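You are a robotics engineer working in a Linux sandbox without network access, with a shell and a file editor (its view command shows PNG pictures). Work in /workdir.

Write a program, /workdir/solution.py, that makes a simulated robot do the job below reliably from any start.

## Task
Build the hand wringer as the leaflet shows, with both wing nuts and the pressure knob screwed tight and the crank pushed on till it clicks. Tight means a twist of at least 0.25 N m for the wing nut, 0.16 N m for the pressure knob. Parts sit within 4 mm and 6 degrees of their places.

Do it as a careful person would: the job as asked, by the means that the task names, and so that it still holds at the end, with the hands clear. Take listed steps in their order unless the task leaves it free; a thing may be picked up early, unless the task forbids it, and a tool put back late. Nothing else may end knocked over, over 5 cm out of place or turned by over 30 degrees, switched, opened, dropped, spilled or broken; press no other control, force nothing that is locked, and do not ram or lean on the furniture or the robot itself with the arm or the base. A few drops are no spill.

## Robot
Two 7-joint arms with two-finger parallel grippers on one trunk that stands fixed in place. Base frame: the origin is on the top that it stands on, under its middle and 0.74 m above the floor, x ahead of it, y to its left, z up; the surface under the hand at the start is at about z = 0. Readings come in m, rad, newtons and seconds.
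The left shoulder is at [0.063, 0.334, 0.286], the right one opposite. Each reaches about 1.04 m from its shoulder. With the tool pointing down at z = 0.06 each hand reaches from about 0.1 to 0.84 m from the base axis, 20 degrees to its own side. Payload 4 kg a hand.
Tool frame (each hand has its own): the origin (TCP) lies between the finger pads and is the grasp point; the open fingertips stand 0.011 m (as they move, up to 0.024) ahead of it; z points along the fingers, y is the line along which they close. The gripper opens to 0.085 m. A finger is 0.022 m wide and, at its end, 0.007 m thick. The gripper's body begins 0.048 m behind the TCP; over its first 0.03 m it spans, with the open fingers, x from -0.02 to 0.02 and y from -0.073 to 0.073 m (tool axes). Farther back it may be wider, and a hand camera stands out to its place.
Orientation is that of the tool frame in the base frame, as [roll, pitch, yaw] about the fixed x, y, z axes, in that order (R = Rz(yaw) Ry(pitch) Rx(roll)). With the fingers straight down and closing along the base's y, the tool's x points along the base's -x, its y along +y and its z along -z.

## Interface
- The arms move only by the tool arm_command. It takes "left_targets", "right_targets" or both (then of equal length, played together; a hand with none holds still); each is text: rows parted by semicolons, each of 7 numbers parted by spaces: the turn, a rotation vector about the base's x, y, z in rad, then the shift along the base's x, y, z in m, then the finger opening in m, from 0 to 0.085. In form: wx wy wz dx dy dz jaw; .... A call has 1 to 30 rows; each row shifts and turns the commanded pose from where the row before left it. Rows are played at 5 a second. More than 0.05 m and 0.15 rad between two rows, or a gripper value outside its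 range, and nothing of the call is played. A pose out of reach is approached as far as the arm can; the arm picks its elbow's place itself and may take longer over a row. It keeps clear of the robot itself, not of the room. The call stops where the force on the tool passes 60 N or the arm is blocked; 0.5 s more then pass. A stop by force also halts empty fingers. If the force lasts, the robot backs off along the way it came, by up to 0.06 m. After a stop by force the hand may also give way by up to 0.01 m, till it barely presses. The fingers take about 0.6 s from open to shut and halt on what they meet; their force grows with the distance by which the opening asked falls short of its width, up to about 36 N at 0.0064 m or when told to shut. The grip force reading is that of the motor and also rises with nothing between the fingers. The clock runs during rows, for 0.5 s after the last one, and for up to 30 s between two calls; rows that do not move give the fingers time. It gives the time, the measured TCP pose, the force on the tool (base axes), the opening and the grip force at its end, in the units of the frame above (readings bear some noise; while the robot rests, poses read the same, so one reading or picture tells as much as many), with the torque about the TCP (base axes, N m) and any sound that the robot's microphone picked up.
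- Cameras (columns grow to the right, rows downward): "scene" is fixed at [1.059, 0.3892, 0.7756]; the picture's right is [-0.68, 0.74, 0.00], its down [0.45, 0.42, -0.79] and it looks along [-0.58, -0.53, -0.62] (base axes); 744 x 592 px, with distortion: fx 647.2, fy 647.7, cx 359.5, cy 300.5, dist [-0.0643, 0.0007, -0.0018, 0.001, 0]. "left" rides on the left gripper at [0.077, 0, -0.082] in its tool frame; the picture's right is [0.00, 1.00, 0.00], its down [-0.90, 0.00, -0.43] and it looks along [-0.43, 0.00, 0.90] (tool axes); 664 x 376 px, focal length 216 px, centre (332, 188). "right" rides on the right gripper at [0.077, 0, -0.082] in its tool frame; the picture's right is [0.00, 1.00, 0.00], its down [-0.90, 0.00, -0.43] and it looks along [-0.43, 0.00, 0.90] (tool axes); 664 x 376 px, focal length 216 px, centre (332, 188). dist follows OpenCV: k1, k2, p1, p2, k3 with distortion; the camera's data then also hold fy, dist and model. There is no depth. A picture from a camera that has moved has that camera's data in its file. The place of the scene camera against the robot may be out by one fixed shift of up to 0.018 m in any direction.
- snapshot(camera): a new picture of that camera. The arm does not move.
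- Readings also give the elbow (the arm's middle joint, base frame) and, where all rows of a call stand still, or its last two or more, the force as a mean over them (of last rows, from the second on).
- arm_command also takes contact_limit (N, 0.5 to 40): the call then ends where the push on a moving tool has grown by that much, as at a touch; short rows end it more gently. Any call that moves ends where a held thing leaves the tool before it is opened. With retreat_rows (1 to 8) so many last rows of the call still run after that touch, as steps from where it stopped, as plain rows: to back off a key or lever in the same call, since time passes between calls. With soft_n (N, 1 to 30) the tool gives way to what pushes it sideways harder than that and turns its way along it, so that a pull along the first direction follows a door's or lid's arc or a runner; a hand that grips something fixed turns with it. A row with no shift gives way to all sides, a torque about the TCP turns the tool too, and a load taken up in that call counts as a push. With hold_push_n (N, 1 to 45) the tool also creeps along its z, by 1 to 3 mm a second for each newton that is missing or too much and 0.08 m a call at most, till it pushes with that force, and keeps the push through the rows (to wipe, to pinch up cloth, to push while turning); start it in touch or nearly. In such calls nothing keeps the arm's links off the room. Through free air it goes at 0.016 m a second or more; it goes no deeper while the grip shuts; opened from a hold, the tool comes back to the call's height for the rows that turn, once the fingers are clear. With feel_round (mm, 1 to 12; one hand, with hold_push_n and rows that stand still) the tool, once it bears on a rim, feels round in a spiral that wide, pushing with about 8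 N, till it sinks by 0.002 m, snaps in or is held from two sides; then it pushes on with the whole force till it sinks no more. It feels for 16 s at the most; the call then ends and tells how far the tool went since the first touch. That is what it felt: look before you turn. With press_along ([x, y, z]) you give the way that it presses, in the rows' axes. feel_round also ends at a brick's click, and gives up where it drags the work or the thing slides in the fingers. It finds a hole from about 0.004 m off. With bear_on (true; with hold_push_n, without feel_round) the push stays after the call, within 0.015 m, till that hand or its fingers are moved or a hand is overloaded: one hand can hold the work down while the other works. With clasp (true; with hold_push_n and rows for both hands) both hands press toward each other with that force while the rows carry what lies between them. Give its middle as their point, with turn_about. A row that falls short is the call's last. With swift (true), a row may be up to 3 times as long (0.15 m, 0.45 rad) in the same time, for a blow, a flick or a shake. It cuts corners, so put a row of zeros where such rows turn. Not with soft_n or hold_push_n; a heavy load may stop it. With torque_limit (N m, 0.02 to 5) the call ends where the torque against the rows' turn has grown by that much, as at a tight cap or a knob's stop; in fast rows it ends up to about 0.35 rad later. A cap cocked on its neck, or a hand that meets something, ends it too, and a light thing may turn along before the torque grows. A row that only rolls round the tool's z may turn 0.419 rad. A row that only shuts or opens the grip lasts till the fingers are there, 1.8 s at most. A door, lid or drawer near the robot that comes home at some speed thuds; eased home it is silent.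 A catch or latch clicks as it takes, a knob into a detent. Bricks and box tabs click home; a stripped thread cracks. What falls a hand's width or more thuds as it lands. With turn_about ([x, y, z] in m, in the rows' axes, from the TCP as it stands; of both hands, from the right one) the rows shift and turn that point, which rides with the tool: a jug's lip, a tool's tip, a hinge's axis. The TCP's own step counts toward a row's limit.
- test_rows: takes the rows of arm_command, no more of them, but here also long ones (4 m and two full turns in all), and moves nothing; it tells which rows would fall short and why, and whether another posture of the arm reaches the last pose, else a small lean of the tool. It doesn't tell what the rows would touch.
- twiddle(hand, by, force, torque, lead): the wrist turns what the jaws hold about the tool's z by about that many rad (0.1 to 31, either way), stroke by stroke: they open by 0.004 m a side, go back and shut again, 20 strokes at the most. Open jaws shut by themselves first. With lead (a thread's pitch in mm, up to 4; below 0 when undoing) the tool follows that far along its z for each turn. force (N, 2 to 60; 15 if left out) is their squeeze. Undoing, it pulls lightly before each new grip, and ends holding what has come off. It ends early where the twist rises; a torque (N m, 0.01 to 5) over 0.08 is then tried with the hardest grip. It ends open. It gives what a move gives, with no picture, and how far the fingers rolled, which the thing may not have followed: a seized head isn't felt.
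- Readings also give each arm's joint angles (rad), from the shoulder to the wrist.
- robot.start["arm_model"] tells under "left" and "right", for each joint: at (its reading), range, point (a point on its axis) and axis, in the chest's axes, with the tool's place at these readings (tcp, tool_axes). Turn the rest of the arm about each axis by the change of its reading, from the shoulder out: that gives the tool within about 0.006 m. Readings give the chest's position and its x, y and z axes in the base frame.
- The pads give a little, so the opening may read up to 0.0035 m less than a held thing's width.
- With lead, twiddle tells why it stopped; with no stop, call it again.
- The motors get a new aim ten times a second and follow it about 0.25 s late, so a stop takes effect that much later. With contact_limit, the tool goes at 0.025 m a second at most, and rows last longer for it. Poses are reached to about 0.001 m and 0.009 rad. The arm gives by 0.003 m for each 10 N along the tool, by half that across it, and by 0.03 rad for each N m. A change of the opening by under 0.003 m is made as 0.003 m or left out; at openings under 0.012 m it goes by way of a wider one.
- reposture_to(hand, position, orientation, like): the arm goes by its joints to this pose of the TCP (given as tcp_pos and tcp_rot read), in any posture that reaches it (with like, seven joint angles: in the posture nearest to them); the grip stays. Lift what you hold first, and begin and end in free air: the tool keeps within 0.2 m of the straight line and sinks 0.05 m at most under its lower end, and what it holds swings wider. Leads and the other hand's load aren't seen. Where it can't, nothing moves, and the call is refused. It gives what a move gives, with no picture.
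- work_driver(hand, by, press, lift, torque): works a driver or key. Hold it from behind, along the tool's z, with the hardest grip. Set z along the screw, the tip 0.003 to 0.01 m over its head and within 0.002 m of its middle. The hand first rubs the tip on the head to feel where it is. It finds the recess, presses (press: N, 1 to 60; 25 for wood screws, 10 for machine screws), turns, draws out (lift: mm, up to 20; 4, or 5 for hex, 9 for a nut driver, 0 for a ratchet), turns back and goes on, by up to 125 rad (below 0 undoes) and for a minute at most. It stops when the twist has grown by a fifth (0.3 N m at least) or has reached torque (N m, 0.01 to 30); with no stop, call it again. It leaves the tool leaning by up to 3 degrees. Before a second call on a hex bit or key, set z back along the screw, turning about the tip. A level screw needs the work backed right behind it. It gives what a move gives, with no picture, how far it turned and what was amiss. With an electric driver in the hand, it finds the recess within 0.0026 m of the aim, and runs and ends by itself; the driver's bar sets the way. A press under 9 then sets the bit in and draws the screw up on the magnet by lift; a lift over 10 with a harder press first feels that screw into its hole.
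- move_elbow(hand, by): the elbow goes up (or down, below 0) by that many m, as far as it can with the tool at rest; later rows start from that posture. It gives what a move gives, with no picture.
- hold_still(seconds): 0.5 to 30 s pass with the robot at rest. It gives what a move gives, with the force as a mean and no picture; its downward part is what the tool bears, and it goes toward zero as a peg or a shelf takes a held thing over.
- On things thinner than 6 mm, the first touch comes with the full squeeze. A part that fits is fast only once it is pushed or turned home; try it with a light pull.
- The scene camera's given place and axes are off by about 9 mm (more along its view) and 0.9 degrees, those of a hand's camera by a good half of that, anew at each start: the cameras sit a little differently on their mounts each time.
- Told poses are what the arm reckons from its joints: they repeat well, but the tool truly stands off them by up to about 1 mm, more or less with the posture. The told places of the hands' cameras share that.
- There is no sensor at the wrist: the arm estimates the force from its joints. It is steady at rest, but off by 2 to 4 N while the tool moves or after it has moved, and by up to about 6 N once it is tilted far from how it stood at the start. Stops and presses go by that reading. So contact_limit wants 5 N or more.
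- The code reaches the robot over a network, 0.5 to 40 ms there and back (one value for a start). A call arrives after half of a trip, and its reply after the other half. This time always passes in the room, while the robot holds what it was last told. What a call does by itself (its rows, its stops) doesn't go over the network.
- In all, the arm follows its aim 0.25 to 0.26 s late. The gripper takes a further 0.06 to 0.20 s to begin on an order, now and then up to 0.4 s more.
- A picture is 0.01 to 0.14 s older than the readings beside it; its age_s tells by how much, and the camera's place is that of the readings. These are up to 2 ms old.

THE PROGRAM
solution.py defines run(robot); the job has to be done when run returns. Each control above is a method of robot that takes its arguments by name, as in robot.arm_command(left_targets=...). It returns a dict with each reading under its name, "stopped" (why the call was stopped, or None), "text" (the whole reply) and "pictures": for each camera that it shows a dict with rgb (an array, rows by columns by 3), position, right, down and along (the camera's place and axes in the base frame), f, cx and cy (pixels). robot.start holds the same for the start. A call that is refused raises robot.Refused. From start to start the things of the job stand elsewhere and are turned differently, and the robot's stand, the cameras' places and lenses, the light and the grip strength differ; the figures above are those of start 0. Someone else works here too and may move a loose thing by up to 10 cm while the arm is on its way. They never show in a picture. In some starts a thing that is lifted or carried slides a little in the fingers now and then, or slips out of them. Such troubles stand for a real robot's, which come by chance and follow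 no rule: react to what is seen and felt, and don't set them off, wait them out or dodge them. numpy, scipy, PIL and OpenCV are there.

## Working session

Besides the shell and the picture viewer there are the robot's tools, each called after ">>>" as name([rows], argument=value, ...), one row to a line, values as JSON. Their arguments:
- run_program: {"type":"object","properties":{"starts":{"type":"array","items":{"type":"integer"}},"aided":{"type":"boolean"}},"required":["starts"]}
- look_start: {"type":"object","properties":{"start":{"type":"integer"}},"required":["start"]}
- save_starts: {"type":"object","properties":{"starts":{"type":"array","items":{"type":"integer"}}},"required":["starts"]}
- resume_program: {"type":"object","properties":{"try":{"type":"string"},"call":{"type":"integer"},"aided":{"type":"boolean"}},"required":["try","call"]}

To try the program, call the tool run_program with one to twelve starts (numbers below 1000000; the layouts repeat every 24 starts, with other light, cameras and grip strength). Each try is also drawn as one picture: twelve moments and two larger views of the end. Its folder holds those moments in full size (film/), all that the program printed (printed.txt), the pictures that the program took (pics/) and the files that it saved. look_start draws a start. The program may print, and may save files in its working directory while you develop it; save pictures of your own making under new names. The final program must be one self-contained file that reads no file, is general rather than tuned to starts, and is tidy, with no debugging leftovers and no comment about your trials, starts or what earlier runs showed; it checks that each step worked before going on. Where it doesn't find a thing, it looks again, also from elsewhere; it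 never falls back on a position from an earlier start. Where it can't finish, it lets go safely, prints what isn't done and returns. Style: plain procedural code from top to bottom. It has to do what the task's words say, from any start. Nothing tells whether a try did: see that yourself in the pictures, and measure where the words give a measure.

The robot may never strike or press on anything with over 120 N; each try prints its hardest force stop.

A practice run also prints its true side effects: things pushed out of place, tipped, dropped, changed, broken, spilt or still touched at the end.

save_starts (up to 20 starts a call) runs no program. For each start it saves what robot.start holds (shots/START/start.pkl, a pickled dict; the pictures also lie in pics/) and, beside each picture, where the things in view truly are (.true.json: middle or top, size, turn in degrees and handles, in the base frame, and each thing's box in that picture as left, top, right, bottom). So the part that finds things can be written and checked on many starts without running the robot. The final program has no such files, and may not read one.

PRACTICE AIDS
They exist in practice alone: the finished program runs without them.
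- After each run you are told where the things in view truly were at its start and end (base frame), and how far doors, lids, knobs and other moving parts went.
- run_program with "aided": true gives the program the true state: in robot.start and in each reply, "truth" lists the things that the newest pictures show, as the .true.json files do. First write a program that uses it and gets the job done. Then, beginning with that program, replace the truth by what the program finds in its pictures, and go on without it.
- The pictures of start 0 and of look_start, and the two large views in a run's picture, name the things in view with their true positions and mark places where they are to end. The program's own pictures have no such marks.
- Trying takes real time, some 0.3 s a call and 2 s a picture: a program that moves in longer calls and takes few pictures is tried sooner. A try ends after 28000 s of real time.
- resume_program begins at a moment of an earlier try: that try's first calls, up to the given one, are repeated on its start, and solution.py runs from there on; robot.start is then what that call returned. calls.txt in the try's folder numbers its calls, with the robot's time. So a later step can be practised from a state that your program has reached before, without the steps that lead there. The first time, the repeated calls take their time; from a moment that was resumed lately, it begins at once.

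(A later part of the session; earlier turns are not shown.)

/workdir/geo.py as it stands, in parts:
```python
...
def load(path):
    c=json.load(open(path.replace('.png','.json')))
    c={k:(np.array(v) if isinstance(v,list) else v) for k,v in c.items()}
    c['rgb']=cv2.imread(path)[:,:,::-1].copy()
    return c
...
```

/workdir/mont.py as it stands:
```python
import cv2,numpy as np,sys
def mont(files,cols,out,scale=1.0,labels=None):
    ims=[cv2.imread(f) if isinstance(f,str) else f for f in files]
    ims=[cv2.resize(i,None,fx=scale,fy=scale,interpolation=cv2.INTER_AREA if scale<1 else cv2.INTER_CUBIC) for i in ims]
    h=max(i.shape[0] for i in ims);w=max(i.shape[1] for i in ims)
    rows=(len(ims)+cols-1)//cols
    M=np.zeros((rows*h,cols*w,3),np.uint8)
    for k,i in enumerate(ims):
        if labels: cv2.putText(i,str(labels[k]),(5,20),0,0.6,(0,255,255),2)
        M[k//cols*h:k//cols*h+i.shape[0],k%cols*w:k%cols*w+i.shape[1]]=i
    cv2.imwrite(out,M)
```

View /workdir/v/a.png

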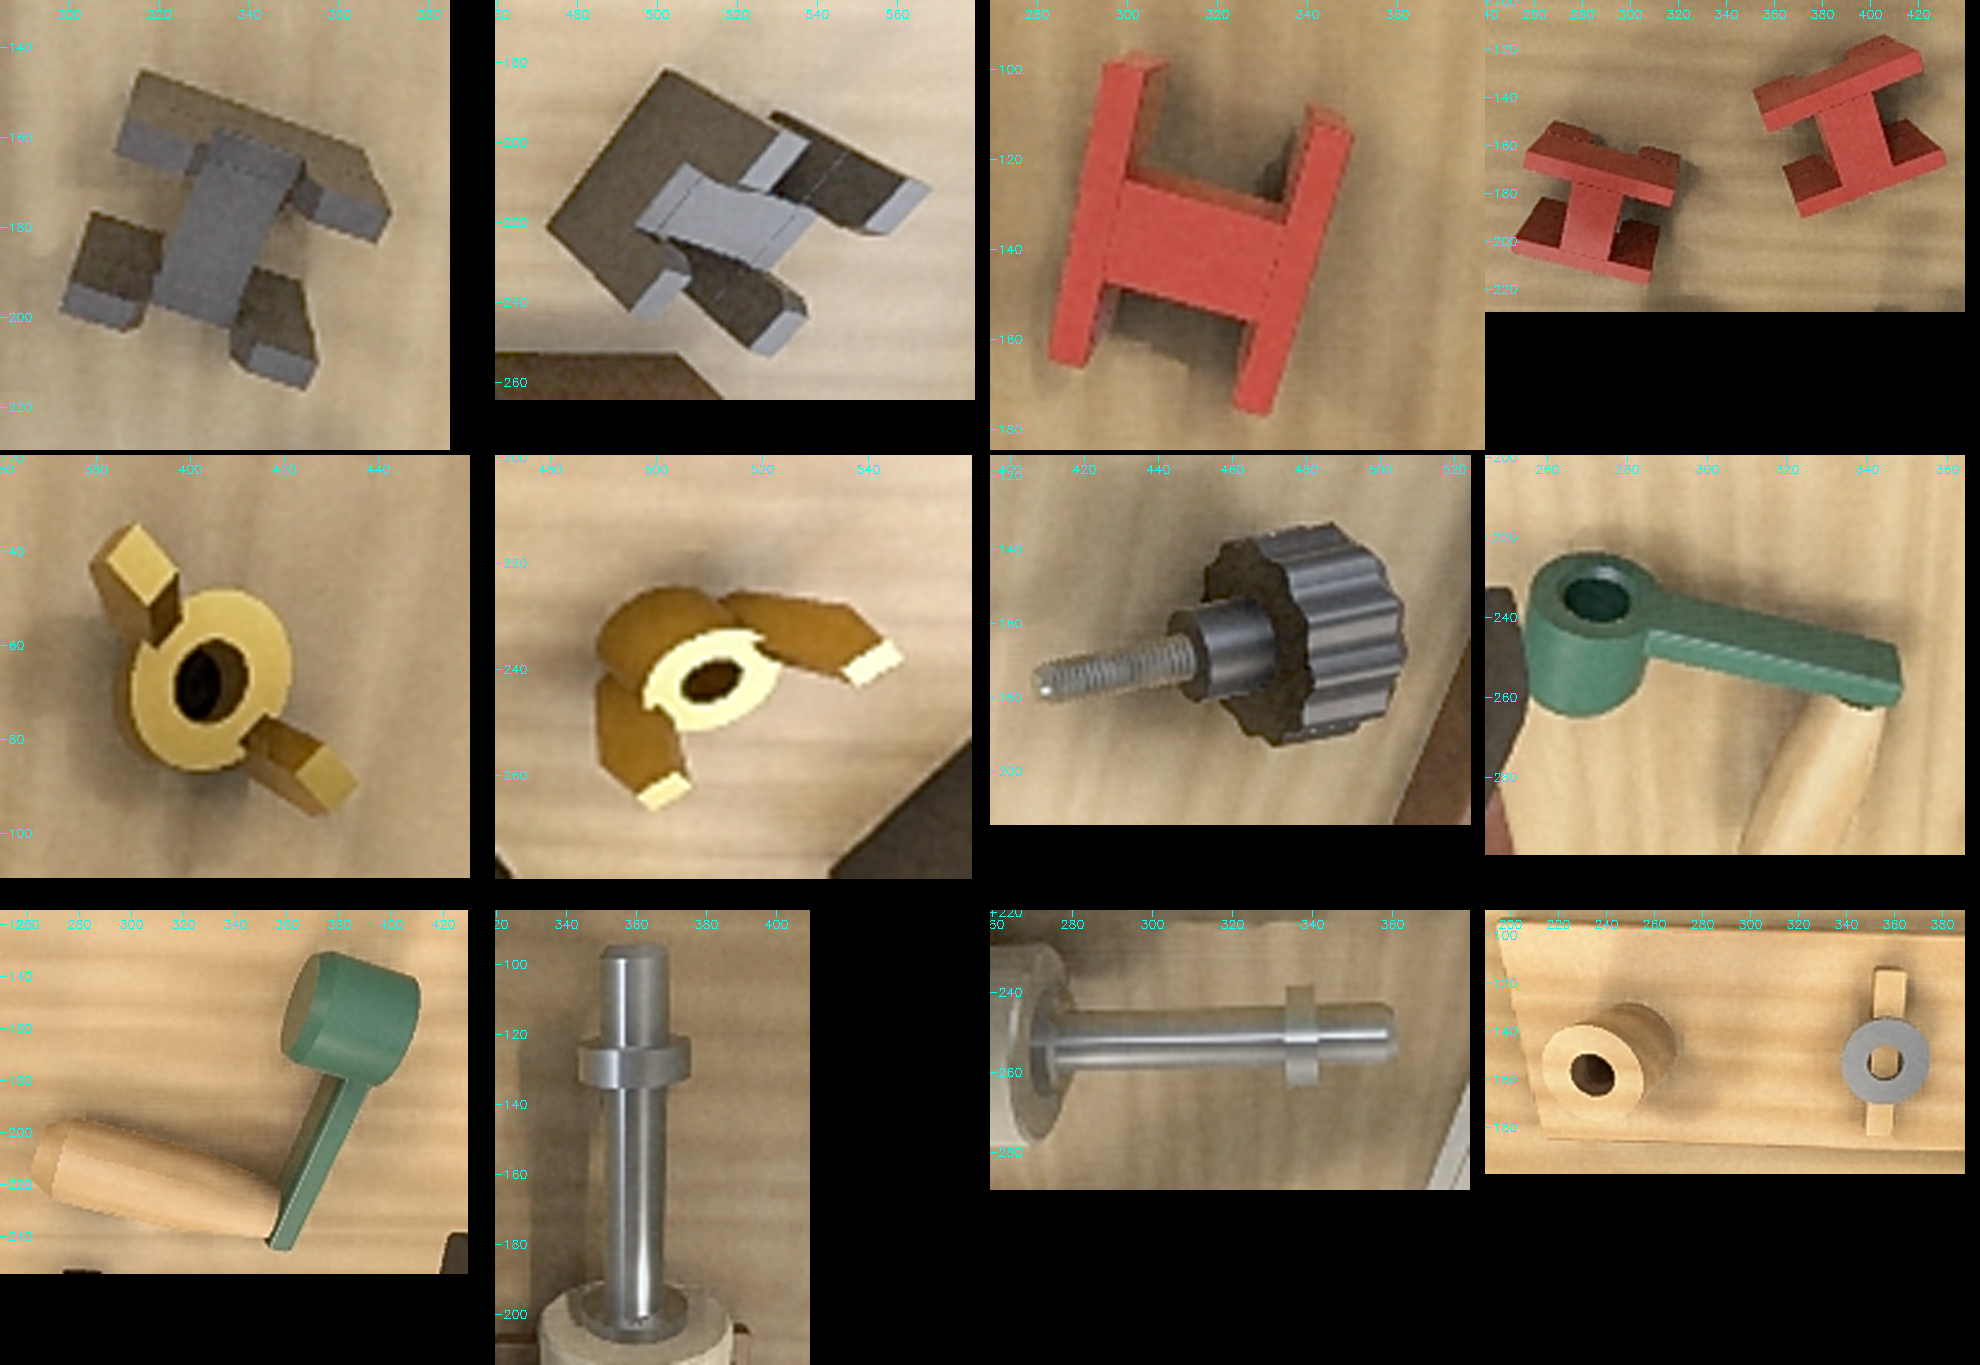

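```bash
cd /workdir; mkdir -p src; cat > src/a_head.py <<'E'
import cv2
import numpy as np
from scipy.optimize import least_squares
from scipy.spatial import ConvexHull
from scipy.spatial.transform import Rotation

MM = 0.001
X, Y, Z = np.eye(3)


# ---------------------------------------------------------------- poses (4 x 4 matrices)

def unit(v):
    return np.asarray(v, float) / np.linalg.norm(v, axis=-1, keepdims=True)


def pose(place=(0, 0, 0), axes=np.eye(3)):
    T = np.eye(4)
    T[:3, :3], T[:3, 3] = axes, place
    return T


def shift(x=0.0, y=0.0, z=0.0):
    return pose((x, y, z))


def turn(axis, degrees):
    return pose(axes=Rotation.from_rotvec(np.radians(degrees) * unit(axis)).as_matrix())


def nudge(v):
    """The pose for a shift v[:3] and a rotation vector v[3:]."""
    return pose(v[:3], Rotation.from_rotvec(v[3:]).as_matrix())


def inv(T):
    return pose(-T[:3, :3].T @ T[:3, 3], T[:3, :3].T)


def apply(T, points):
    return np.asarray(points) @ T[:3, :3].T + T[:3, 3]


def rotvec(T):
    return Rotation.from_matrix(T[:3, :3]).as_rotvec()


def gap(A, B):
    """Distance (m) and angle (degrees) between two poses."""
    return np.linalg.norm(A[:3, 3] - B[:3, 3]), np.degrees(np.linalg.norm(rotvec(inv(A) @ B)))


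def heading(v):
    return np.degrees(np.arctan2(v[1], v[0]))


# ---------------------------------------------------------------- shapes: unions of convex pieces, given in mm

def box(x0, x1, y0, y1, z0, z1):
    return np.array([(x, y, z) for x in (x0, x1) for y in (y0, y1) for z in (z0, z1)], float)


def prism(outline, y0, y1):
    """An outline in x and z, drawn out along y."""
    return np.array([(x, y, z) for x, z in outline for y in (y0, y1)], float)


def lathe(profile, x=0.0, y=0.0, sides=24):
    """A profile of (radius, z), turned about an upright axis through x, y."""
    a = np.arange(sides) * 2 * np.pi / sides
    return np.array([(x + r * c, y + r * s, z) for r, z in profile for c, s in zip(np.cos(a), np.sin(a))])


def along_y(points):
    return points[:, [0, 2, 1]]


def flipped(points, x=1, y=1, z=1):
    return points * (x, y, z)


def make_shape(pieces, holes=(), spacing=2.0):
    """Samples the edges of the pieces; holes are (middle, normal, radius) of rims drawn on their faces."""
    planes, rows, corners = [], [], []
    for number, points in enumerate(pieces):
        hull = ConvexHull(points)
        planes.append(hull.equations[np.unique(hull.equations.round(4), axis=0, return_index=True)[1]])
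        corners.append(points[hull.vertices])
        for face, neighbours in enumerate(hull.neighbors):
            for k, other in enumerate(neighbours):
                n1, n2 = hull.equations[face, :3], hull.equations[other, :3]
                if other > face and n1 @ n2 < 0.99995:
                    a, b = points[np.delete(hull.simplices[face], k)]
                    length = np.linalg.norm(b - a)
                    count = max(1, round(length / spacing))
                    rows += [(*(a + (b - a) * (i + 0.5) / count), *(b - a) / length, *n1, *n2, length / count, number)
                             for i in range(count)]
    rows = np.array(rows)
    at, n1, n2 = rows[:, :3], rows[:, 6:9], rows[:, 9:12]
    sharp = np.sum(n1 * n2, 1) < 0.85
    keep = np.ones(len(rows), bool)
    for a, b in ((n1, n2), (n2, n1)):
        onward = unit(b - a * np.sum(a * b, 1, keepdims=True))
        probe = at + 0.1 * onward - 0.02 * a
        for number, faces in enumerate(planes):
            keep &= ~((probe @ faces[:, :3].T + faces[:, 3]).max(1) < 0) | (rows[:, 13] == number)
    rows, sharp = list(rows[keep]), list(sharp[keep])
    for middle, normal, radius in holes:
        u = unit(np.cross(normal, (0.6, 0.8, 0.1)))
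        v = np.cross(normal, u)
        for a in np.arange(16) * np.pi / 8:
            rim, tangent = radius * (u * np.cos(a) + v * np.sin(a)), v * np.cos(a) - u * np.sin(a)
            rows.append((*(middle + rim), *tangent, *normal, *normal, radius * np.pi / 8, -1))
            sharp.append(True)
    rows = np.array(rows)
    return {"at": rows[:, :3] * MM, "tangent": rows[:, 3:6], "n1": rows[:, 6:9], "n2": rows[:, 9:12],
            "length": rows[:, 12] * MM, "piece": rows[:, 13].astype(int), "sharp": np.array(sharp),
            "planes": [faces * (1, 1, 1, MM) for faces in planes], "corners": [c * MM for c in corners]}


def hidden(shape, points, eye):
    """Which points the shape hides from the eye (all in the shape's frame)."""
    out = np.zeros(len(points), bool)
    for faces in shape["planes"]:
        start = points @ faces[:, :3].T + faces[:, 3] + 0.05 * MM
        rate = faces[:, :3] @ eye + faces[:, 3] + 0.05 * MM - start
        with np.errstate(divide="ignore", invalid="ignore"):
            t = -start / rate
        enter = np.where(rate < 0, t, 0).max(1).clip(0)
        leave = np.where(rate >= 0, t, 1).min(1).clip(None, 1)
        out |= enter < leave
    return out
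E
cat > fit0.py <<'E'
exec(open('src/a_head.py').read())
import pickle
from scipy.spatial import cKDTree
np.set_printoptions(precision=4,suppress=True,linewidth=200)
def ld(path):
    c=pickle.load(open(path,'rb'))
    A=np.array([c['right'],c['down'],c['along']]).T
    u,_,vt=np.linalg.svd(A)
    c['told']=pose(c['position'],u@vt);c['img']=c['rgb'].astype(np.float32)
    if c.get('tcp') is not None:c['tool']=pose(*c['tcp'])
    return c
def R(k): return ld('runs/004_start0/R%02d.pkl'%k)
def project(C,P,f=215.6):
    q=apply(inv(C),P);return q[:,:2]/q[:,2:]*f+(331.5,187.5),q[:,2]
def seen(shape,T,C,f=215.6,mask=None):
    eye=apply(inv(T),C[:3,3]);d=eye-shape['at']
    a,b=np.sum(d*shape['n1'],1)>0,np.sum(d*shape['n2'],1)>0
    i=np.flatnonzero((a!=b)|(a&b&shape['sharp']))
    uv,z=project(C,apply(T,shape['at'][i]),f)
    ok=(z>0.02)&(uv[:,0]>4)&(uv[:,0]<659)&(uv[:,1]>4)&(uv[:,1]<371)
    i=i[ok];uv=uv[ok]
    if mask is not None:
        ok=mask[uv[:,1].astype(int),uv[:,0].astype(int)]==0;i=i[ok]
    i=i[~hidden(shape,shape['at'][i],eye)]
    return i
def lines(shape,i,T,C,f=215.6):
    uv,z=project(C,apply(T,shape['at'][i]),f);u2,_=project(C,apply(T,shape['at'][i]+1e-4*shape['tangent'][i]),f)
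    t=u2-uv;l=np.linalg.norm(t,axis=1);t/=l[:,None]
    return uv,t,np.stack([-t[:,1],t[:,0]],1),l*1e4*shape['length'][i]
def search(img,uv,t,n,rad):
    s=np.arange(-rad-1,rad+1.01,0.5)
    prof=0
    for k in(-1,0,1):
        p=(uv+k*t)[:,None]+s[None,:,None]*n[:,None]
        prof=prof+cv2.remap(img,p[...,0].astype(np.float32),p[...,1].astype(np.float32),cv2.INTER_CUBIC,borderMode=cv2.BORDER_REPLICATE)/3
    g=np.linalg.norm(prof[:,2:]-prof[:,:-2],axis=2);s=s[1:-1]
    pk=(g[:,1:-1]>=g[:,2:])&(g[:,1:-1]>g[:,:-2])
    sc=np.where(pk,np.minimum(g[:,1:-1],40)*np.exp(-0.5*(s[1:-1]/(rad*0.6))**2),0)
    j=sc.argmax(1)+1;r=np.arange(len(j))
    a,b,c=g[r,j-1],g[r,j],g[r,j+1]
    off=s[j]+0.25*(a-c)/np.minimum(a-2*b+c,-1e-6)
    return off,np.where(sc.max(1)>0,b,0)
FM=np.zeros((376,664),np.uint8)
for p in([(225,226),(262,226),(262,270),(228,376),(20,376),(90,300),(170,275)],[(438,226),(405,226),(405,270),(440,376),(644,376),(574,300),(494,275)]): cv2.fillPoly(FM,[np.array(p)],1)
def draw(c,items,C,s=3,roi=None,gain=1.4,f=215.6):
    im=(255*(c['rgb'][:,:,::-1]/255.)**(1/gain)).astype(np.uint8)
    im=cv2.resize(im,None,fx=s,fy=s,interpolation=cv2.INTER_CUBIC);U=[]
    for shape,T in items:
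        i=seen(shape,T,C,f)
        if not len(i):continue
        uv,t,n,l=lines(shape,i,T,C,f);U.append(uv)
        for p,tt,ll in zip(uv,t,l):
            a,b=((p+k*tt*ll*0.25+0.5)*s-0.5 for k in(-1,1))
            cv2.line(im,tuple((a*16).astype(int)),tuple((b*16).astype(int)),(255,0,255),1,cv2.LINE_AA,4)
    if roi=='auto':
        U=np.vstack(U);lo=np.maximum(U.min(0)-8,0).astype(int);hi=(U.max(0)+8).astype(int);roi=(*lo,*(hi-lo))
    if roi: im=im[roi[1]*s:(roi[1]+roi[3])*s,roi[0]*s:(roi[0]+roi[2])*s]
    return im
def geofit(build,g,free,views,T0,dof,cam,camfree,rads=(6,4,2,2,1.5),mask=FM,verbose=True):
    """g: dict of sizes; T0: list of poses of instances; views: list of (picture, instance)"""
    g=dict(g);T0=list(T0);cam=np.array(cam,float)
    def un(x):
        gg=dict(g);gg.update({k:g[k]+v for k,v in zip(free,x)});x=x[len(free):];Ts=[]
        for T in T0:
            v=np.zeros(6);v[dof]=x[:len(dof)]*np.array([MM]*3+[0.01]*3)[dof];x=x[len(dof):]
            Ts.append(pose(T[:3,3])@nudge(v)@pose(axes=T[:3,:3]))
        cc=cam.copy()
        cc[camfree]+=x*np.array([MM]*3+[0.01]*3+[1])[camfree]
        return gg,Ts,cc
    for rad in rads:
        sh=build(g);obs=[]
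        for c,k in views:
            C=c['told']@nudge(cam[:6]);i=seen(sh,T0[k],C,cam[6],mask)
            if len(i)<5: continue
            uv,t,n,l=lines(sh,i,T0[k],C,cam[6]);off,st=search(c['img'],uv,t,n,rad)
            w=np.sqrt(np.minimum(l,3)/3*np.clip((st-5)/20,0,1));ok=w>0
            obs.append((c,k,i[ok],(uv+off[:,None]*n)[ok],n[ok],w[ok]))
        key=np.c_[sh['at']/MM,sh['n1']*4+sh['n2']*4,np.abs(sh['tangent'])*4,sh['piece']*10]
        cache={}
        def pts(gg):
            kk=tuple(gg[k] for k in free)
            if kk not in cache:
                s2=build(gg);k2=np.c_[s2['at']/MM,s2['n1']*4+s2['n2']*4,np.abs(s2['tangent'])*4,s2['piece']*10]
                dd,j=cKDTree(k2).query(key);d=s2['at'][j]-sh['at'];tt=s2['tangent'][j]
                d-=tt*np.sum(d*tt,1,keepdims=True);d[(dd>2.5)|(np.linalg.norm(d,axis=1)>0.6*MM)]=0
                cache[kk]=sh['at']+d
            return cache[kk]
        def res(x):
            gg,Ts,cc=un(x);P=pts(gg)
            return np.concatenate([np.sum((project(c['told']@nudge(cc[:6]),apply(Ts[k],P[i]),cc[6])[0]-q)*n,1) for c,k,i,q,n,w in obs])
        W=np.concatenate([o[5] for o in obs]);N=len(free)+len(dof)*len(T0)+len(camfree)
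        r0=res(np.zeros(N));J=np.array([(res(np.eye(N)[j]*0.1)-r0)/0.1 for j in range(N)]).T
        x=np.zeros(N)
        for it in range(8):
            r=r0+J@x;w=W**2/(1+(r/(rad*0.3))**2)**2
            x=-np.linalg.solve(J.T@(J*w[:,None])+np.eye(N)*0.3,J.T@(w*r0))
        g,T0,cam=un(x)
    if verbose:
        print('median px',np.median(np.abs(r)),len(r),{k:round(float(g[k]),2) for k in free});print('cam',cam)
        for T in T0:print(T[:3,3],np.degrees(rotvec(T)))
    return g,T0,cam
E
cat > m_frame.py <<'E'
exec(open('fit0.py').read())
def frame(g):
    P=[box(g['b0'],g['b1'],-g['by'],g['by'],0,g['bz'])]
    for s in(1,-1):
        y0,y1,c=g['y0'],g['y1'],g['c']
        Q=[prism([(-g['fx'],g['bz']),(g['fx'],g['bz']),(g['x1'],g['sz']),(-g['x1'],g['sz'])],y0,y1)]
        pil=np.vstack([box(g['x0'],g['x1'],y0,y1,g['sz'],g['cz']),box(g['x0']+c,g['x1']-c,y0+c,y1-c,g['cz'],g['tz'])])
        Q+=[pil,flipped(pil,x=-1)]
        Q+=[prism([(g['x1'],g['k0']),(g['kx'],g['k1']),(g['kx'],g['kz']),(g['x1'],g['kz'])],y0,y1)]
        ym=(y0+y1)/2
        Q+=[lathe([(g['pr'],g['kz']),(g['pr'],g['pz']-g['pc']),(g['pr2'],g['pz'])],g['px'],ym),lathe([(g['sr'],g['tz']),(g['sr'],g['stz']-g['sc']),(g['sr2'],g['stz'])],-s*g['sx'],ym)]
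        P+=[flipped(q,y=s) for q in Q]
        P+=[box(s*g['r0'],s*g['r1'],-g['ry'],g['ry'],g['bz'],g['rz'])]
    return make_shape(P,spacing=3)
G=dict(b0=-58,b1=80,by=135,bz=12,y0=104,y1=124,c=2,fx=44,x0=7,x1=29,sz=52,cz=157,tz=161,k0=55,k1=75,kx=72,kz=80,pr=3.5,pr2=2.5,pc=3,pz=96,px=55,sr=4,sr2=3,sc=2,stz=190,sx=18,r0=31,r1=35,ry=70,rz=16)
if __name__=='__main__':
    V=[R(k) for k in range(24)]
    H=np.array([np.r_[(inv(c['tool'])@c['told'])[:3,3]*1000,rotvec(inv(V[0]['tool']@np.eye(4))@V[0]['told']@inv(c['told'])@c['tool'])*1000] for c in V]);print(H.mean(0),H.std(0))
    from mont import mont
    sh=frame(G);T=shift(0.325,-0.285,0)
    mont([draw(V[k],[(sh,T)],V[k]['told'],1) for k in(0,6,12,18)],2,'v/a.png')
E
python3 m_frame.py
```

```text
[ 77.0425   0.0515 -80.5919  -1.4291   0.2703   0.9525] [0.5098 0.5145 0.2272 1.0777 0.7679 0.6203]
```

View /workdir/v/a.png

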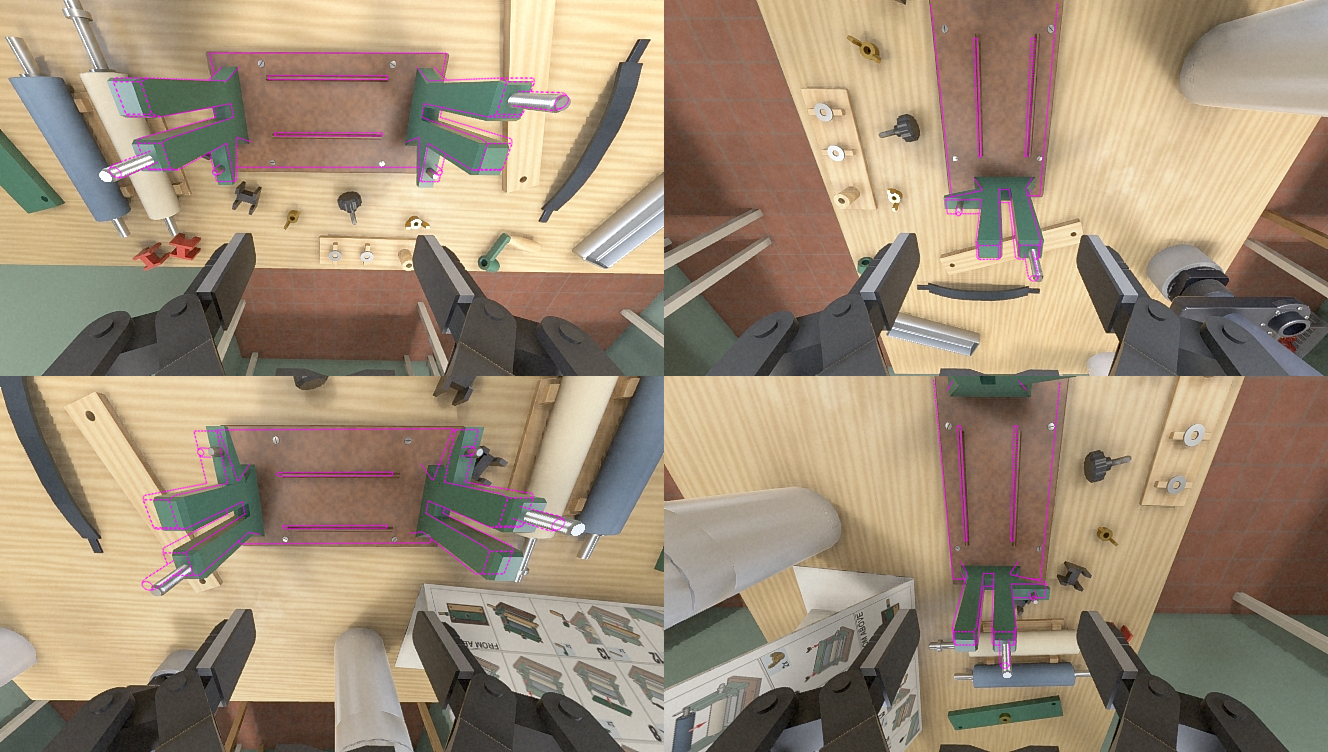

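```bash
cd /workdir; cat > f1.py <<'E'
exec(open('m_frame.py').read().split("if __name__")[0])
from mont import mont
V=[R(k) for k in range(24)]
views=[(c,0) for c in V]
g,T,cam=geofit(frame,G,[],views,[shift(0.325,-0.285,0)],[0,1,2,5],[0]*6+[215.6],list(range(6)),rads=(8,8,6,5))
free=[k for k in G]
g,T,cam=geofit(frame,g,free,views,T,[0,1,2,5],cam,list(range(6)),rads=(5,4,3,2,2,1.5,1.5))
pickle.dump((g,T,cam),open('f1.pkl','wb'))
geofit(frame,g,free,views,T,[0,1,2,5],cam,list(range(7)),rads=(1.5,1.5))
sh=frame(g)
mont([draw(V[k],[(sh,T[0])],V[k]['told']@nudge(cam[:6]),3,r) for k,r in((0,(380,40,200,160)),(10,(230,135,200,220)),(16,(90,100,200,180)),(19,(230,60,200,200)))],2,'v/a.png')
E
time python3 f1.py
```

```text
median px 0.8606546442004808 23674 {}
cam [ -0.0022  -0.0044   0.0016  -0.0106   0.004   -0.0065 215.6   ]
[ 0.3249 -0.2897  0.0003] [0.     0.     0.0654]
median px 0.2205467383875938 20231 {'b0': -59.4, 'b1': 84.61, 'by': 137.14, 'bz': 15.22, 'y0': 103.12, 'y1': 121.05, 'c': 1.92, 'fx': 44.35, 'x0': 6.83, 'x1': 28.99, 'sz': 54.99, 'cz': 159.51, 'tz': 164.61, 'k0': 50.82, 'k1': 73.27, 'kx': 75.73, 'kz': 80.39, 'pr': 3.99, 'pr2': 2.52, 'pc': 3.54, 'pz': 95.49, 'px': 56.09, 'sr': 3.48, 'sr2': 3.62, 'sc': 0.87, 'stz': 191.88, 'sx': 18.56, 'r0': 31.31, 'r1': 35.56, 'ry': 71.12, 'rz': 14.56}
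cam [ -0.0011  -0.0014   0.0013   0.0024  -0.0026  -0.0108 215.6   ]
[ 0.3249 -0.2898  0.    ] [0.     0.     0.0681]
median px 0.2151824825513178 20217 {'b0': -59.41, 'b1': 84.61, 'by': 137.08, 'bz': 15.32, 'y0': 103.12, 'y1': 121.05, 'c': 1.92, 'fx': 44.35, 'x0': 6.83, 'x1': 28.98, 'sz': 55.05, 'cz': 159.49, 'tz': 164.6, 'k0': 50.87, 'k1': 73.23, 'kx': 75.76, 'kz': 80.35, 'pr': 3.99, 'pr2': 2.52, 'pc': 3.51, 'pz': 95.55, 'px': 56.09, 'sr': 3.48, 'sr2': 3.57, 'sc': 0.87, 'stz': 191.87, 'sx': 18.52, 'r0': 31.31, 'r1': 35.56, 'ry': 71.12, 'rz': 14.56}
cam [ -0.0011  -0.0014   0.0016   0.0022  -0.0026  -0.0107 215.2904]
[ 0.3249 -0.2898 -0.    ] [0.    0.    0.067]
real	0m14.497s
user	0m15.600s
sys	0m0.108s
```

View /workdir/v/a.png

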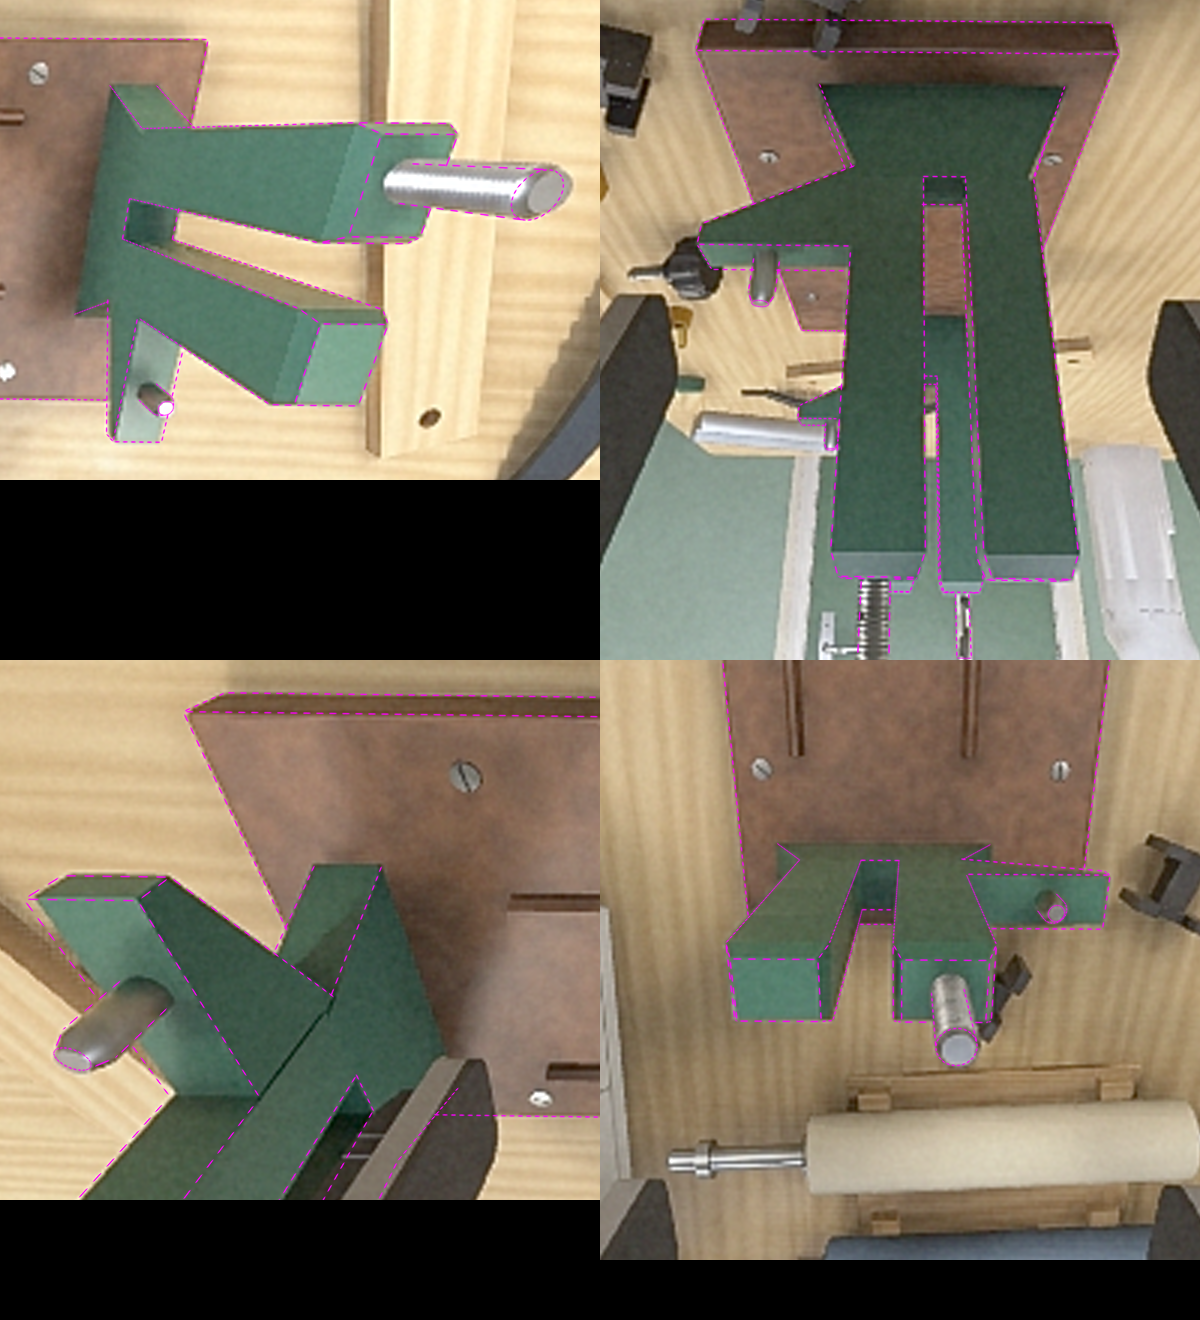

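```bash
cd /workdir; cat >> fit0.py <<'E'
def perview(sh,T,c,cam,rads=(3,2,1.5),sig=(1,1,1,.25,.25,.25),mask=FM):
    """adjusts the picture's told pose (turning about the TCP) to the shapes"""
    C=c['told']@nudge(cam[:6]);piv=pose(c['tool'][:3,3]);x=np.zeros(6);sc=np.array([MM]*3+[.01]*3);sig=np.array(sig)
    items=sh if isinstance(sh,list) else [(sh,T)]
    mv=lambda x:piv@nudge(x*sc)@inv(piv)
    for rad in rads:
        P=[];Q=[];Nn=[];W=[]
        for s,TT in items:
            i=seen(s,TT,mv(x)@C,cam[6],mask)
            if len(i)<3:continue
            uv,t,n,l=lines(s,i,TT,mv(x)@C,cam[6]);off,st=search(c['img'],uv,t,n,rad)
            P.append(apply(TT,s['at'][i]));Q.append(uv+off[:,None]*n);Nn.append(n);W.append(np.sqrt(np.minimum(l,3)/3*np.clip((st-5)/20,0,1)))
        if not P:return x,0
        P,Q,Nn,W=map(np.concatenate,(P,Q,Nn,W))
        f=lambda x:np.r_[W*np.sum((project(mv(x)@C,P,cam[6])[0]-Q)*Nn,1),x/sig*0.3]
        o=least_squares(f,x,loss='cauchy',f_scale=rad*0.25);x=o.x
    c['told']=mv(x)@c['told']
    return x,np.median(np.abs(o.fun))
E
cat > f2.py <<'E'
exec(open('m_frame.py').read().split("if __name__")[0])
g,T,cam=pickle.load(open('f1.pkl','rb'))
g.update(rz=19,r0=31,r1=35,sr=4,sr2=3,sc=2,stz=192.5)
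V=[R(k) for k in range(24)];views=[(c,0) for c in V];free=list(G)
orig=[c['told'].copy() for c in V]
for it in range(4):
    sh=frame(g);E=[]
    for c,o in zip(V,orig):
        c['told']=o.copy();x,m=perview(sh,T[0],c,cam);E.append(np.r_[x,m])
    g,T,cam=geofit(frame,g,free,views,T,[0,1,2,5],cam,list(range(6)),rads=(2,1.5),verbose=it==3)
for k,(e,c,o) in enumerate(zip(E,V,orig)): print(k,np.round(e,2),np.round((inv(c['tool'])@o)[:3,3]*1000,1))
pickle.dump((g,T,cam),open('f2.pkl','wb'))
E
time python3 f2.py
```

```text
median px 0.16202867944348445 23631 {'b0': -59.53, 'b1': 84.55, 'by': 137.17, 'bz': 15.16, 'y0': 103.19, 'y1': 121.1, 'c': 1.92, 'fx': 44.49, 'x0': 6.81, 'x1': 28.99, 'sz': 55.68, 'cz': 159.47, 'tz': 164.63, 'k0': 51.54, 'k1': 73.85, 'kx': 75.65, 'kz': 80.7, 'pr': 3.97, 'pr2': 2.55, 'pc': 3.39, 'pz': 95.8, 'px': 56.03, 'sr': 3.96, 'sr2': 3.04, 'sc': 2.19, 'stz': 193.62, 'sx': 19.03, 'r0': 30.22, 'r1': 34.64, 'ry': 70.24, 'rz': 19.35}
cam [ -0.0011  -0.0012   0.0011   0.0025  -0.0028  -0.0106 215.6   ]
[ 0.3249 -0.2898  0.0002] [0.    0.    0.052]
0 [ 0.11  0.15 -0.12 -0.25  0.2   0.01  0.13] [ 77.2  -0.4 -80.3]
1 [ 0.19  0.37 -0.58 -0.46  0.13 -0.08  0.14] [ 77.5  -0.6 -80.6]
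2 [ 0.34 -0.1  -0.54  0.14  0.11  0.08  0.13] [ 77.4  -0.5 -80.6]
3 [ 0.12  0.12 -0.22 -0.04  0.1   0.13  0.13] [ 77.5  -0.7 -80.9]
4 [-0.03  0.03 -0.09 -0.15  0.06 -0.01  0.14] [ 77.7  -0.4 -80.8]
5 [ 0.    0.1  -0.29 -0.15  0.21  0.01  0.11] [ 77.2  -0.2 -81.1]
6 [ 0.25  0.25 -0.43 -0.15  0.08 -0.01  0.1 ] [ 77.6   0.6 -80.7]
7 [ 0.4   0.42 -0.48 -0.4   0.05 -0.15  0.1 ] [ 77.2   0.6 -80.7]
8 [ 0.14  0.46 -0.33  0.1   0.11  0.03  0.11] [ 78.    0.5 -80.9]
9 [ 0.14  0.67 -0.12 -0.15  0.09  0.06  0.11] [ 77.7   0.8 -80.9]
10 [ 0.14  0.69  0.51 -0.44  0.06  0.04  0.15] [ 77.7   0.5 -80.9]
11 [ 0.18  0.13 -0.24 -0.11  0.16  0.    0.11] [ 77.4   0.4 -80.4]
12 [ 0.01  0.17 -0.05 -0.17  0.03  0.06  0.11] [ 76.4   0.3 -80.4]
13 [-0.04 -0.03 -0.44  0.16  0.07 -0.03  0.14] [ 76.3   0.5 -80.6]
14 [-0.22  0.32 -0.98 -0.56  0.02  0.09  0.14] [ 76.4   0.1 -80.6]
15 [ 0.15  0.23  0.34 -0.08  0.08 -0.05  0.13] [ 76.8   0.3 -80.2]
16 [ 0.14  0.56  0.11 -0.33 -0.   -0.01  0.26] [ 76.7   0.9 -80.4]
17 [ 0.02  0.46  0.03 -0.24 -0.08  0.01  0.12] [ 76.6   0.8 -80.6]
18 [ 0.11 -0.22 -0.14 -0.13  0.06  0.03  0.09] [ 76.6  -0.4 -80.5]
19 [ 0.2  -0.36 -0.3   0.11  0.06  0.16  0.1 ] [ 76.5  -0.6 -80.5]
20 [ 0.04 -0.45 -0.15 -0.31  0.06 -0.04  0.11] [ 76.6  -0.3 -80.4]
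21 [ 0.13 -0.1   0.07 -0.24  0.04  0.02  0.13] [ 76.8  -0.4 -80.6]
22 [ 0.24 -0.05  0.26 -0.23  0.04  0.05  0.1 ] [ 76.8  -0.3 -80.2]
23 [ 0.15  0.02 -0.4  -0.25  0.01  0.05  0.12] [ 76.5  -0.3 -80.5]
real	0m15.387s
user	0m16.242s
sys	0m0.212s
```

```bash
cd /workdir; cat > m_parts.py <<'E'
exec(open('m_frame.py').read().split("if __name__")[0])
gF,TF,camR=pickle.load(open('f2.pkl','rb'))
def bearing(g):
    P=[box(-g['w'],g['w'],-g['yo'],g['yo'],0,g['wz'])]
    for s in(1,-1):
        for t in(1,-1):
            P.append(flipped(prism([(g['w'],0),(g['L'],0),(g['L'],g['h']),(g['w']+g['c'],g['h']),(g['w'],g['h']-g['cz'])],g['yi'],g['yo']),x=s,y=t))
    return make_shape(P,spacing=1.5)
Gb=dict(w=6.3,yo=15,yi=9.7,wz=14,L=18.5,h=26,c=2,cz=3)
def nut(g):
    P=[lathe([(g['r0'],0),(g['r1'],g['h'])])]
    w=prism([(g['a'],g['az']),(g['b'],g['bz']),(g['c'],g['H']),(g['d'],g['H']),(g['e'],g['h'])],-g['t'],g['t'])
    return make_shape(P+[w,flipped(w,x=-1)],[((0,0,g['h']),Z,g['hr'])],spacing=1.5)
Gn=dict(r0=9,r1=8.5,h=12,a=7.5,az=3,b=19,bz=13,c=19,d=13,H=21,e=7,t=2,hr=4)
def knob(g):
    return make_shape([lathe([(g['r']-1,0),(g['r']+0.0,2),(g['r'],g['sl'])]),lathe([(g['nr'],g['sl']),(g['nr'],g['nz'])]),lathe([(g['hr'],g['nz']),(g['hr'],g['hz']),(g['hr2'],g['H'])])],spacing=1.5)
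Gk=dict(r=3,sl=24,nr=7,nz=34,hr=16.5,hz=47,hr2=14,H=50)
def crank(g):
    hub=along_y(lathe([(g['r'],0),(g['r'],g['l']-2),(g['r']-2,g['l'])]))
    arm=box(-g['aw'],g['aw'],g['a0'],g['a1'],-g['al'],-g['r']+2)
    han=along_y(lathe([(g['h0'],g['a1']),(g['h1'],g['m1']),(g['h2'],g['m2']),(g['h3'],g['hl'])],0,-g['R']))
    return make_shape([hub,arm,han],[((0,0,0),-Y,g['hr'])],spacing=1.5)
Gc=dict(r=12,l=20,aw=6,a0=0.5,a1=6,al=60,R=54,h0=6,h1=9,m1=25,h2=9,m2=52,h3=6.5,hl=57,hr=6.5)
def bar(g):
    return make_shape([box(-g['w'],g['w'],-g['l'],g['l'],0,g['h']),lathe([(g['br'],g['h']),(g['br'],g['H'])])],[((-s*g['hx'],s*g['hy'],g['h']),Z,g['hr']) for s in(1,-1)]+[((0,0,g['H']),Z,g['bh'])],spacing=3)
Gt=dict(w=28,l=128,h=12,br=12,H=20,hx=19,hy=112,hr=4.6,bh=4)
def board(g):
    return make_shape([box(-g['w'],g['w'],-g['l'],g['l'],0,g['h'])],[((g['hx'],s*g['hy'],g['h']),Z,g['hr']) for s in(1,-1)],spacing=3)
Gf=dict(w=22,l=128,h=11,hx=0,hy=112,hr=4.6)
def roller(g,long=False):
    P=[lathe([(g['r']-2,-g['l']),(g['r'],-g['l']+2),(g['r'],g['l']-2),(g['r']-2,g['l'])]),lathe([(g['cr'],-g['cl']),(g['cr'],g['cl'])]),lathe([(g['sr'],-g['sl']),(g['sr'],g['s2'])])]
    if 'k0' in g:P.append(lathe([(g['kr'],g['k0']),(g['kr'],g['k1'])]))
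    return make_shape([along_y(p) for p in P],spacing=3)
Gu=dict(r=20,l=92,cr=11,cl=96,sr=6,sl=130,s2=130);Gl=dict(Gu,s2=164,kr=9,k0=143,k1=149)
def spring(g):
    ys=np.linspace(-g['l'],g['l'],9);zs=g['s']*(1-(ys/g['l'])**2)
    P=[np.array([(x,y,z+d) for x in(-g['w'],g['w']) for y,z in((ys[i],zs[i]),(ys[i+1],zs[i+1])) for d in(0,g['t'])]) for i in range(8)]
    tab=box(-g['tw'],g['tw'],g['l'],g['L'],0,g['t'])
    return make_shape(P+[tab,flipped(tab,y=-1)],spacing=3)
Gs=dict(l=101,s=15,w=12,t=4,tw=5.5,L=124)
def pan(g):
    def ring(w,l,r,z): return [(sx*(w-r+r*np.cos(a)),sy*(l-r+r*np.sin(a)),z) for sx in(1,-1) for sy in(1,-1) for a in np.linspace(0,np.pi/2,3)]
    return make_shape([np.array(ring(g['w0'],g['l0'],g['r'],0)+ring(g['w'],g['l'],g['r'],g['h']))],spacing=3)
Gp=dict(w=29,l=100,w0=28,l0=99,r=5,h=22)
def washer(g): return make_shape([lathe([(g['r'],0),(g['r'],g['t'])])],[((0,0,g['t']),Z,g['hr'])],spacing=1.5)
Gw=dict(r=11,t=2.5,hr=4.6)
def rack(g):
    P=[box(-g['w'],g['w'],-g['l'],g['l'],0,g['h']),lathe([(g['r'],g['h']),(g['r'],g['H'])],0,g['sy'])]+[box(-g['rl'],g['rl'],y-g['rw'],y+g['rw'],g['h'],g['rh']) for y in(g['y1'],g['y2'])]
    return make_shape(P,[((0,g['sy'],g['H']),Z,g['hr'])],spacing=2)
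Gr=dict(w=26,l=85,h=4,r=11,H=32,sy=60,rl=20,rw=4,rh=16,y1=-60,y2=-6,hr=4.5)
def at(x,y,z,yaw): return shift(x,y,z)@turn(Z,yaw)
def near(V,T,d=0.2):
    out=[]
    for k,t in enumerate(T):
        for c in V:
            uv,z=project(c['told'],t[None,:3,3])
            if z[0]>0 and np.linalg.norm(c['told'][:3,3]-t[:3,3])<d and 40<uv[0,0]<620 and 15<uv[0,1]<260: out.append((c,k))
    return out
from mont import mont
def tile(im,S=330):
    s=S/max(im.shape[:2]);return cv2.resize(im,None,fx=s,fy=s,interpolation=cv2.INTER_AREA)
def show(sh,T,views,cam,n=3):
    views=sorted(views,key=lambda v:np.linalg.norm(v[0]['told'][:3,3]-T[v[1]][:3,3]))[:n]
    return [tile(draw(c,[(sh,T[k])],c['told']@nudge(cam[:6]),4,'auto')) for c,k in views]
E
cat > f3.py <<'E'
exec(open('m_parts.py').read())
V=[R(k) for k in range(48)]
J=[('lb',bearing,Gb,[at(.453,-.41,0,160)],[0,1,5],.2),
('ub',bearing,Gb,[at(.571,-.595,0.026,114)@turn(X,180),at(.548,-.53,.026,75)@turn(X,180)],[0,1,5],.17),
('nut',nut,Gn,[at(.497,-.148,0,93),at(.49,-.345,0,140)],[0,1,5],.17),
('knob',knob,Gk,[at(.47,-.253,.017,14-90)@turn(Y,-90)@shift(0,0,-.025)],[0,1,2,5],.18),
('washer',washer,Gw,[at(.559,-.277,.016,0),at(.56,-.223,.016,0)],[0,1,2],.17),
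('rack',rack,Gr,[at(.56,-.217,0,-1)],[0,1,5],.2),
('bar',bar,Gt,[at(.356,-.77,0,105)],[0,1,5],.3),
('up',roller,Gu,[at(.386,-.616,.026,93)],[0,1,2,5],.25),
('lo',roller,Gl,[at(.364,-.537,.026,93)@shift(0,-.017,0)],[0,1,2,5],.25)]
ims=[];out={}
for n,b,g,T,dof,d in J:
    print('==',n)
    if n=='knob':T=[at(.47,-.253,.017,14)@turn(Y,-90)@shift(0,0,-.025)]
    views=near(V,T,d)
    g,T,_=geofit(b,g,[],views,T,dof,camR,[],rads=(6,5,4),verbose=False)
    g,T,_=geofit(b,g,list(g),views,T,dof,camR,[],rads=(4,3,3,2,2,1.5))
    ims+=show(b(g),T,views,camR,2);out[n]=(g,T)
pickle.dump(out,open('f3.pkl','wb'))
mont(ims,6,'v/a.png')
E
time python3 f3.py | grep -v '^cam'
```

```text
== lb
median px 0.23519528151688535 1255 {'w': 6.3, 'yo': 14.79, 'yi': 9.85, 'wz': 15.5, 'L': 18.51, 'h': 25.55, 'c': 2.63, 'cz': 4.44}
[ 0.4526 -0.4103  0.    ] [  0.      0.    160.458]
== ub
median px 0.2520903718476646 2244 {'w': 6.3, 'yo': 14.7, 'yi': 9.96, 'wz': 13.4, 'L': 18.4, 'h': 26.62, 'c': 2.45, 'cz': 4.29}
[ 0.5705 -0.5953  0.026 ] [ 98.4277 150.705    0.    ]
[ 0.548  -0.5305  0.026 ] [143.2627 108.9761   0.    ]
== nut
median px 0.21192141572205808 1195 {'r0': 8.89, 'r1': 9.07, 'h': 11.29, 'a': 9.76, 'az': 0.21, 'b': 18.99, 'bz': 14.33, 'c': 18.05, 'd': 11.89, 'H': 21.19, 'e': 7.12, 't': 2.03, 'hr': 4.2}
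[ 0.4967 -0.1483  0.    ] [ 0.      0.     93.4179]
[ 0.4895 -0.3451  0.    ] [  0.       0.     139.6699]
== knob
median px 0.39555400588036327 809 {'r': 3.83, 'sl': 23.74, 'nr': 8.07, 'nz': 33.68, 'hr': 17.35, 'hz': 46.53, 'hr2': 15.15, 'H': 47.9}
[ 0.4919 -0.247   0.0163] [ 10.6125 -89.5446  10.6125]
== washer
median px 0.25205480209129294 849 {'r': 11.15, 't': 0.08, 'hr': 4.48}
[ 0.559  -0.2768  0.018 ] [0. 0. 0.]
[ 0.5601 -0.2226  0.0176] [0. 0. 0.]
== rack
median px 0.3110525996360236 2098 {'w': 29.05, 'l': 85.6, 'h': 6.39, 'r': 11.08, 'H': 34.45, 'sy': 61.81, 'rl': 21.42, 'rw': 3.62, 'rh': 15.01, 'y1': -58.6, 'y2': -4.34, 'hr': 4.86}
[ 0.5601 -0.2181  0.    ] [ 0.      0.     -1.0913]
== bar
median px 0.13692812133588994 688 {'w': 27.91, 'l': 127.89, 'h': 11.82, 'br': 13.13, 'H': 19.89, 'hx': 19.09, 'hy': 111.86, 'hr': 4.91, 'bh': 4.82}
[ 0.3561 -0.7707  0.    ] [  0.       0.     104.5964]
== up
median px 0.196707174212205 1178 {'r': 20.09, 'l': 92.98, 'cr': 11.05, 'cl': 95.54, 'sr': 5.91, 'sl': 130.09, 's2': 130.11}
[ 0.3854 -0.6163  0.0259] [ 0.      0.     93.5223]
== lo
median px 0.19572220842122026 1140 {'r': 19.97, 'l': 93.09, 'cr': 10.94, 'cl': 95.59, 'sr': 5.98, 'sl': 129.99, 's2': 161.95, 'kr': 9.82, 'k0': 141.92, 'k1': 148.08}
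[ 0.3806 -0.5368  0.0262] [ 0.      0.     93.4825]
real	0m11.008s
user	0m17.361s
sys	0m0.220s
```

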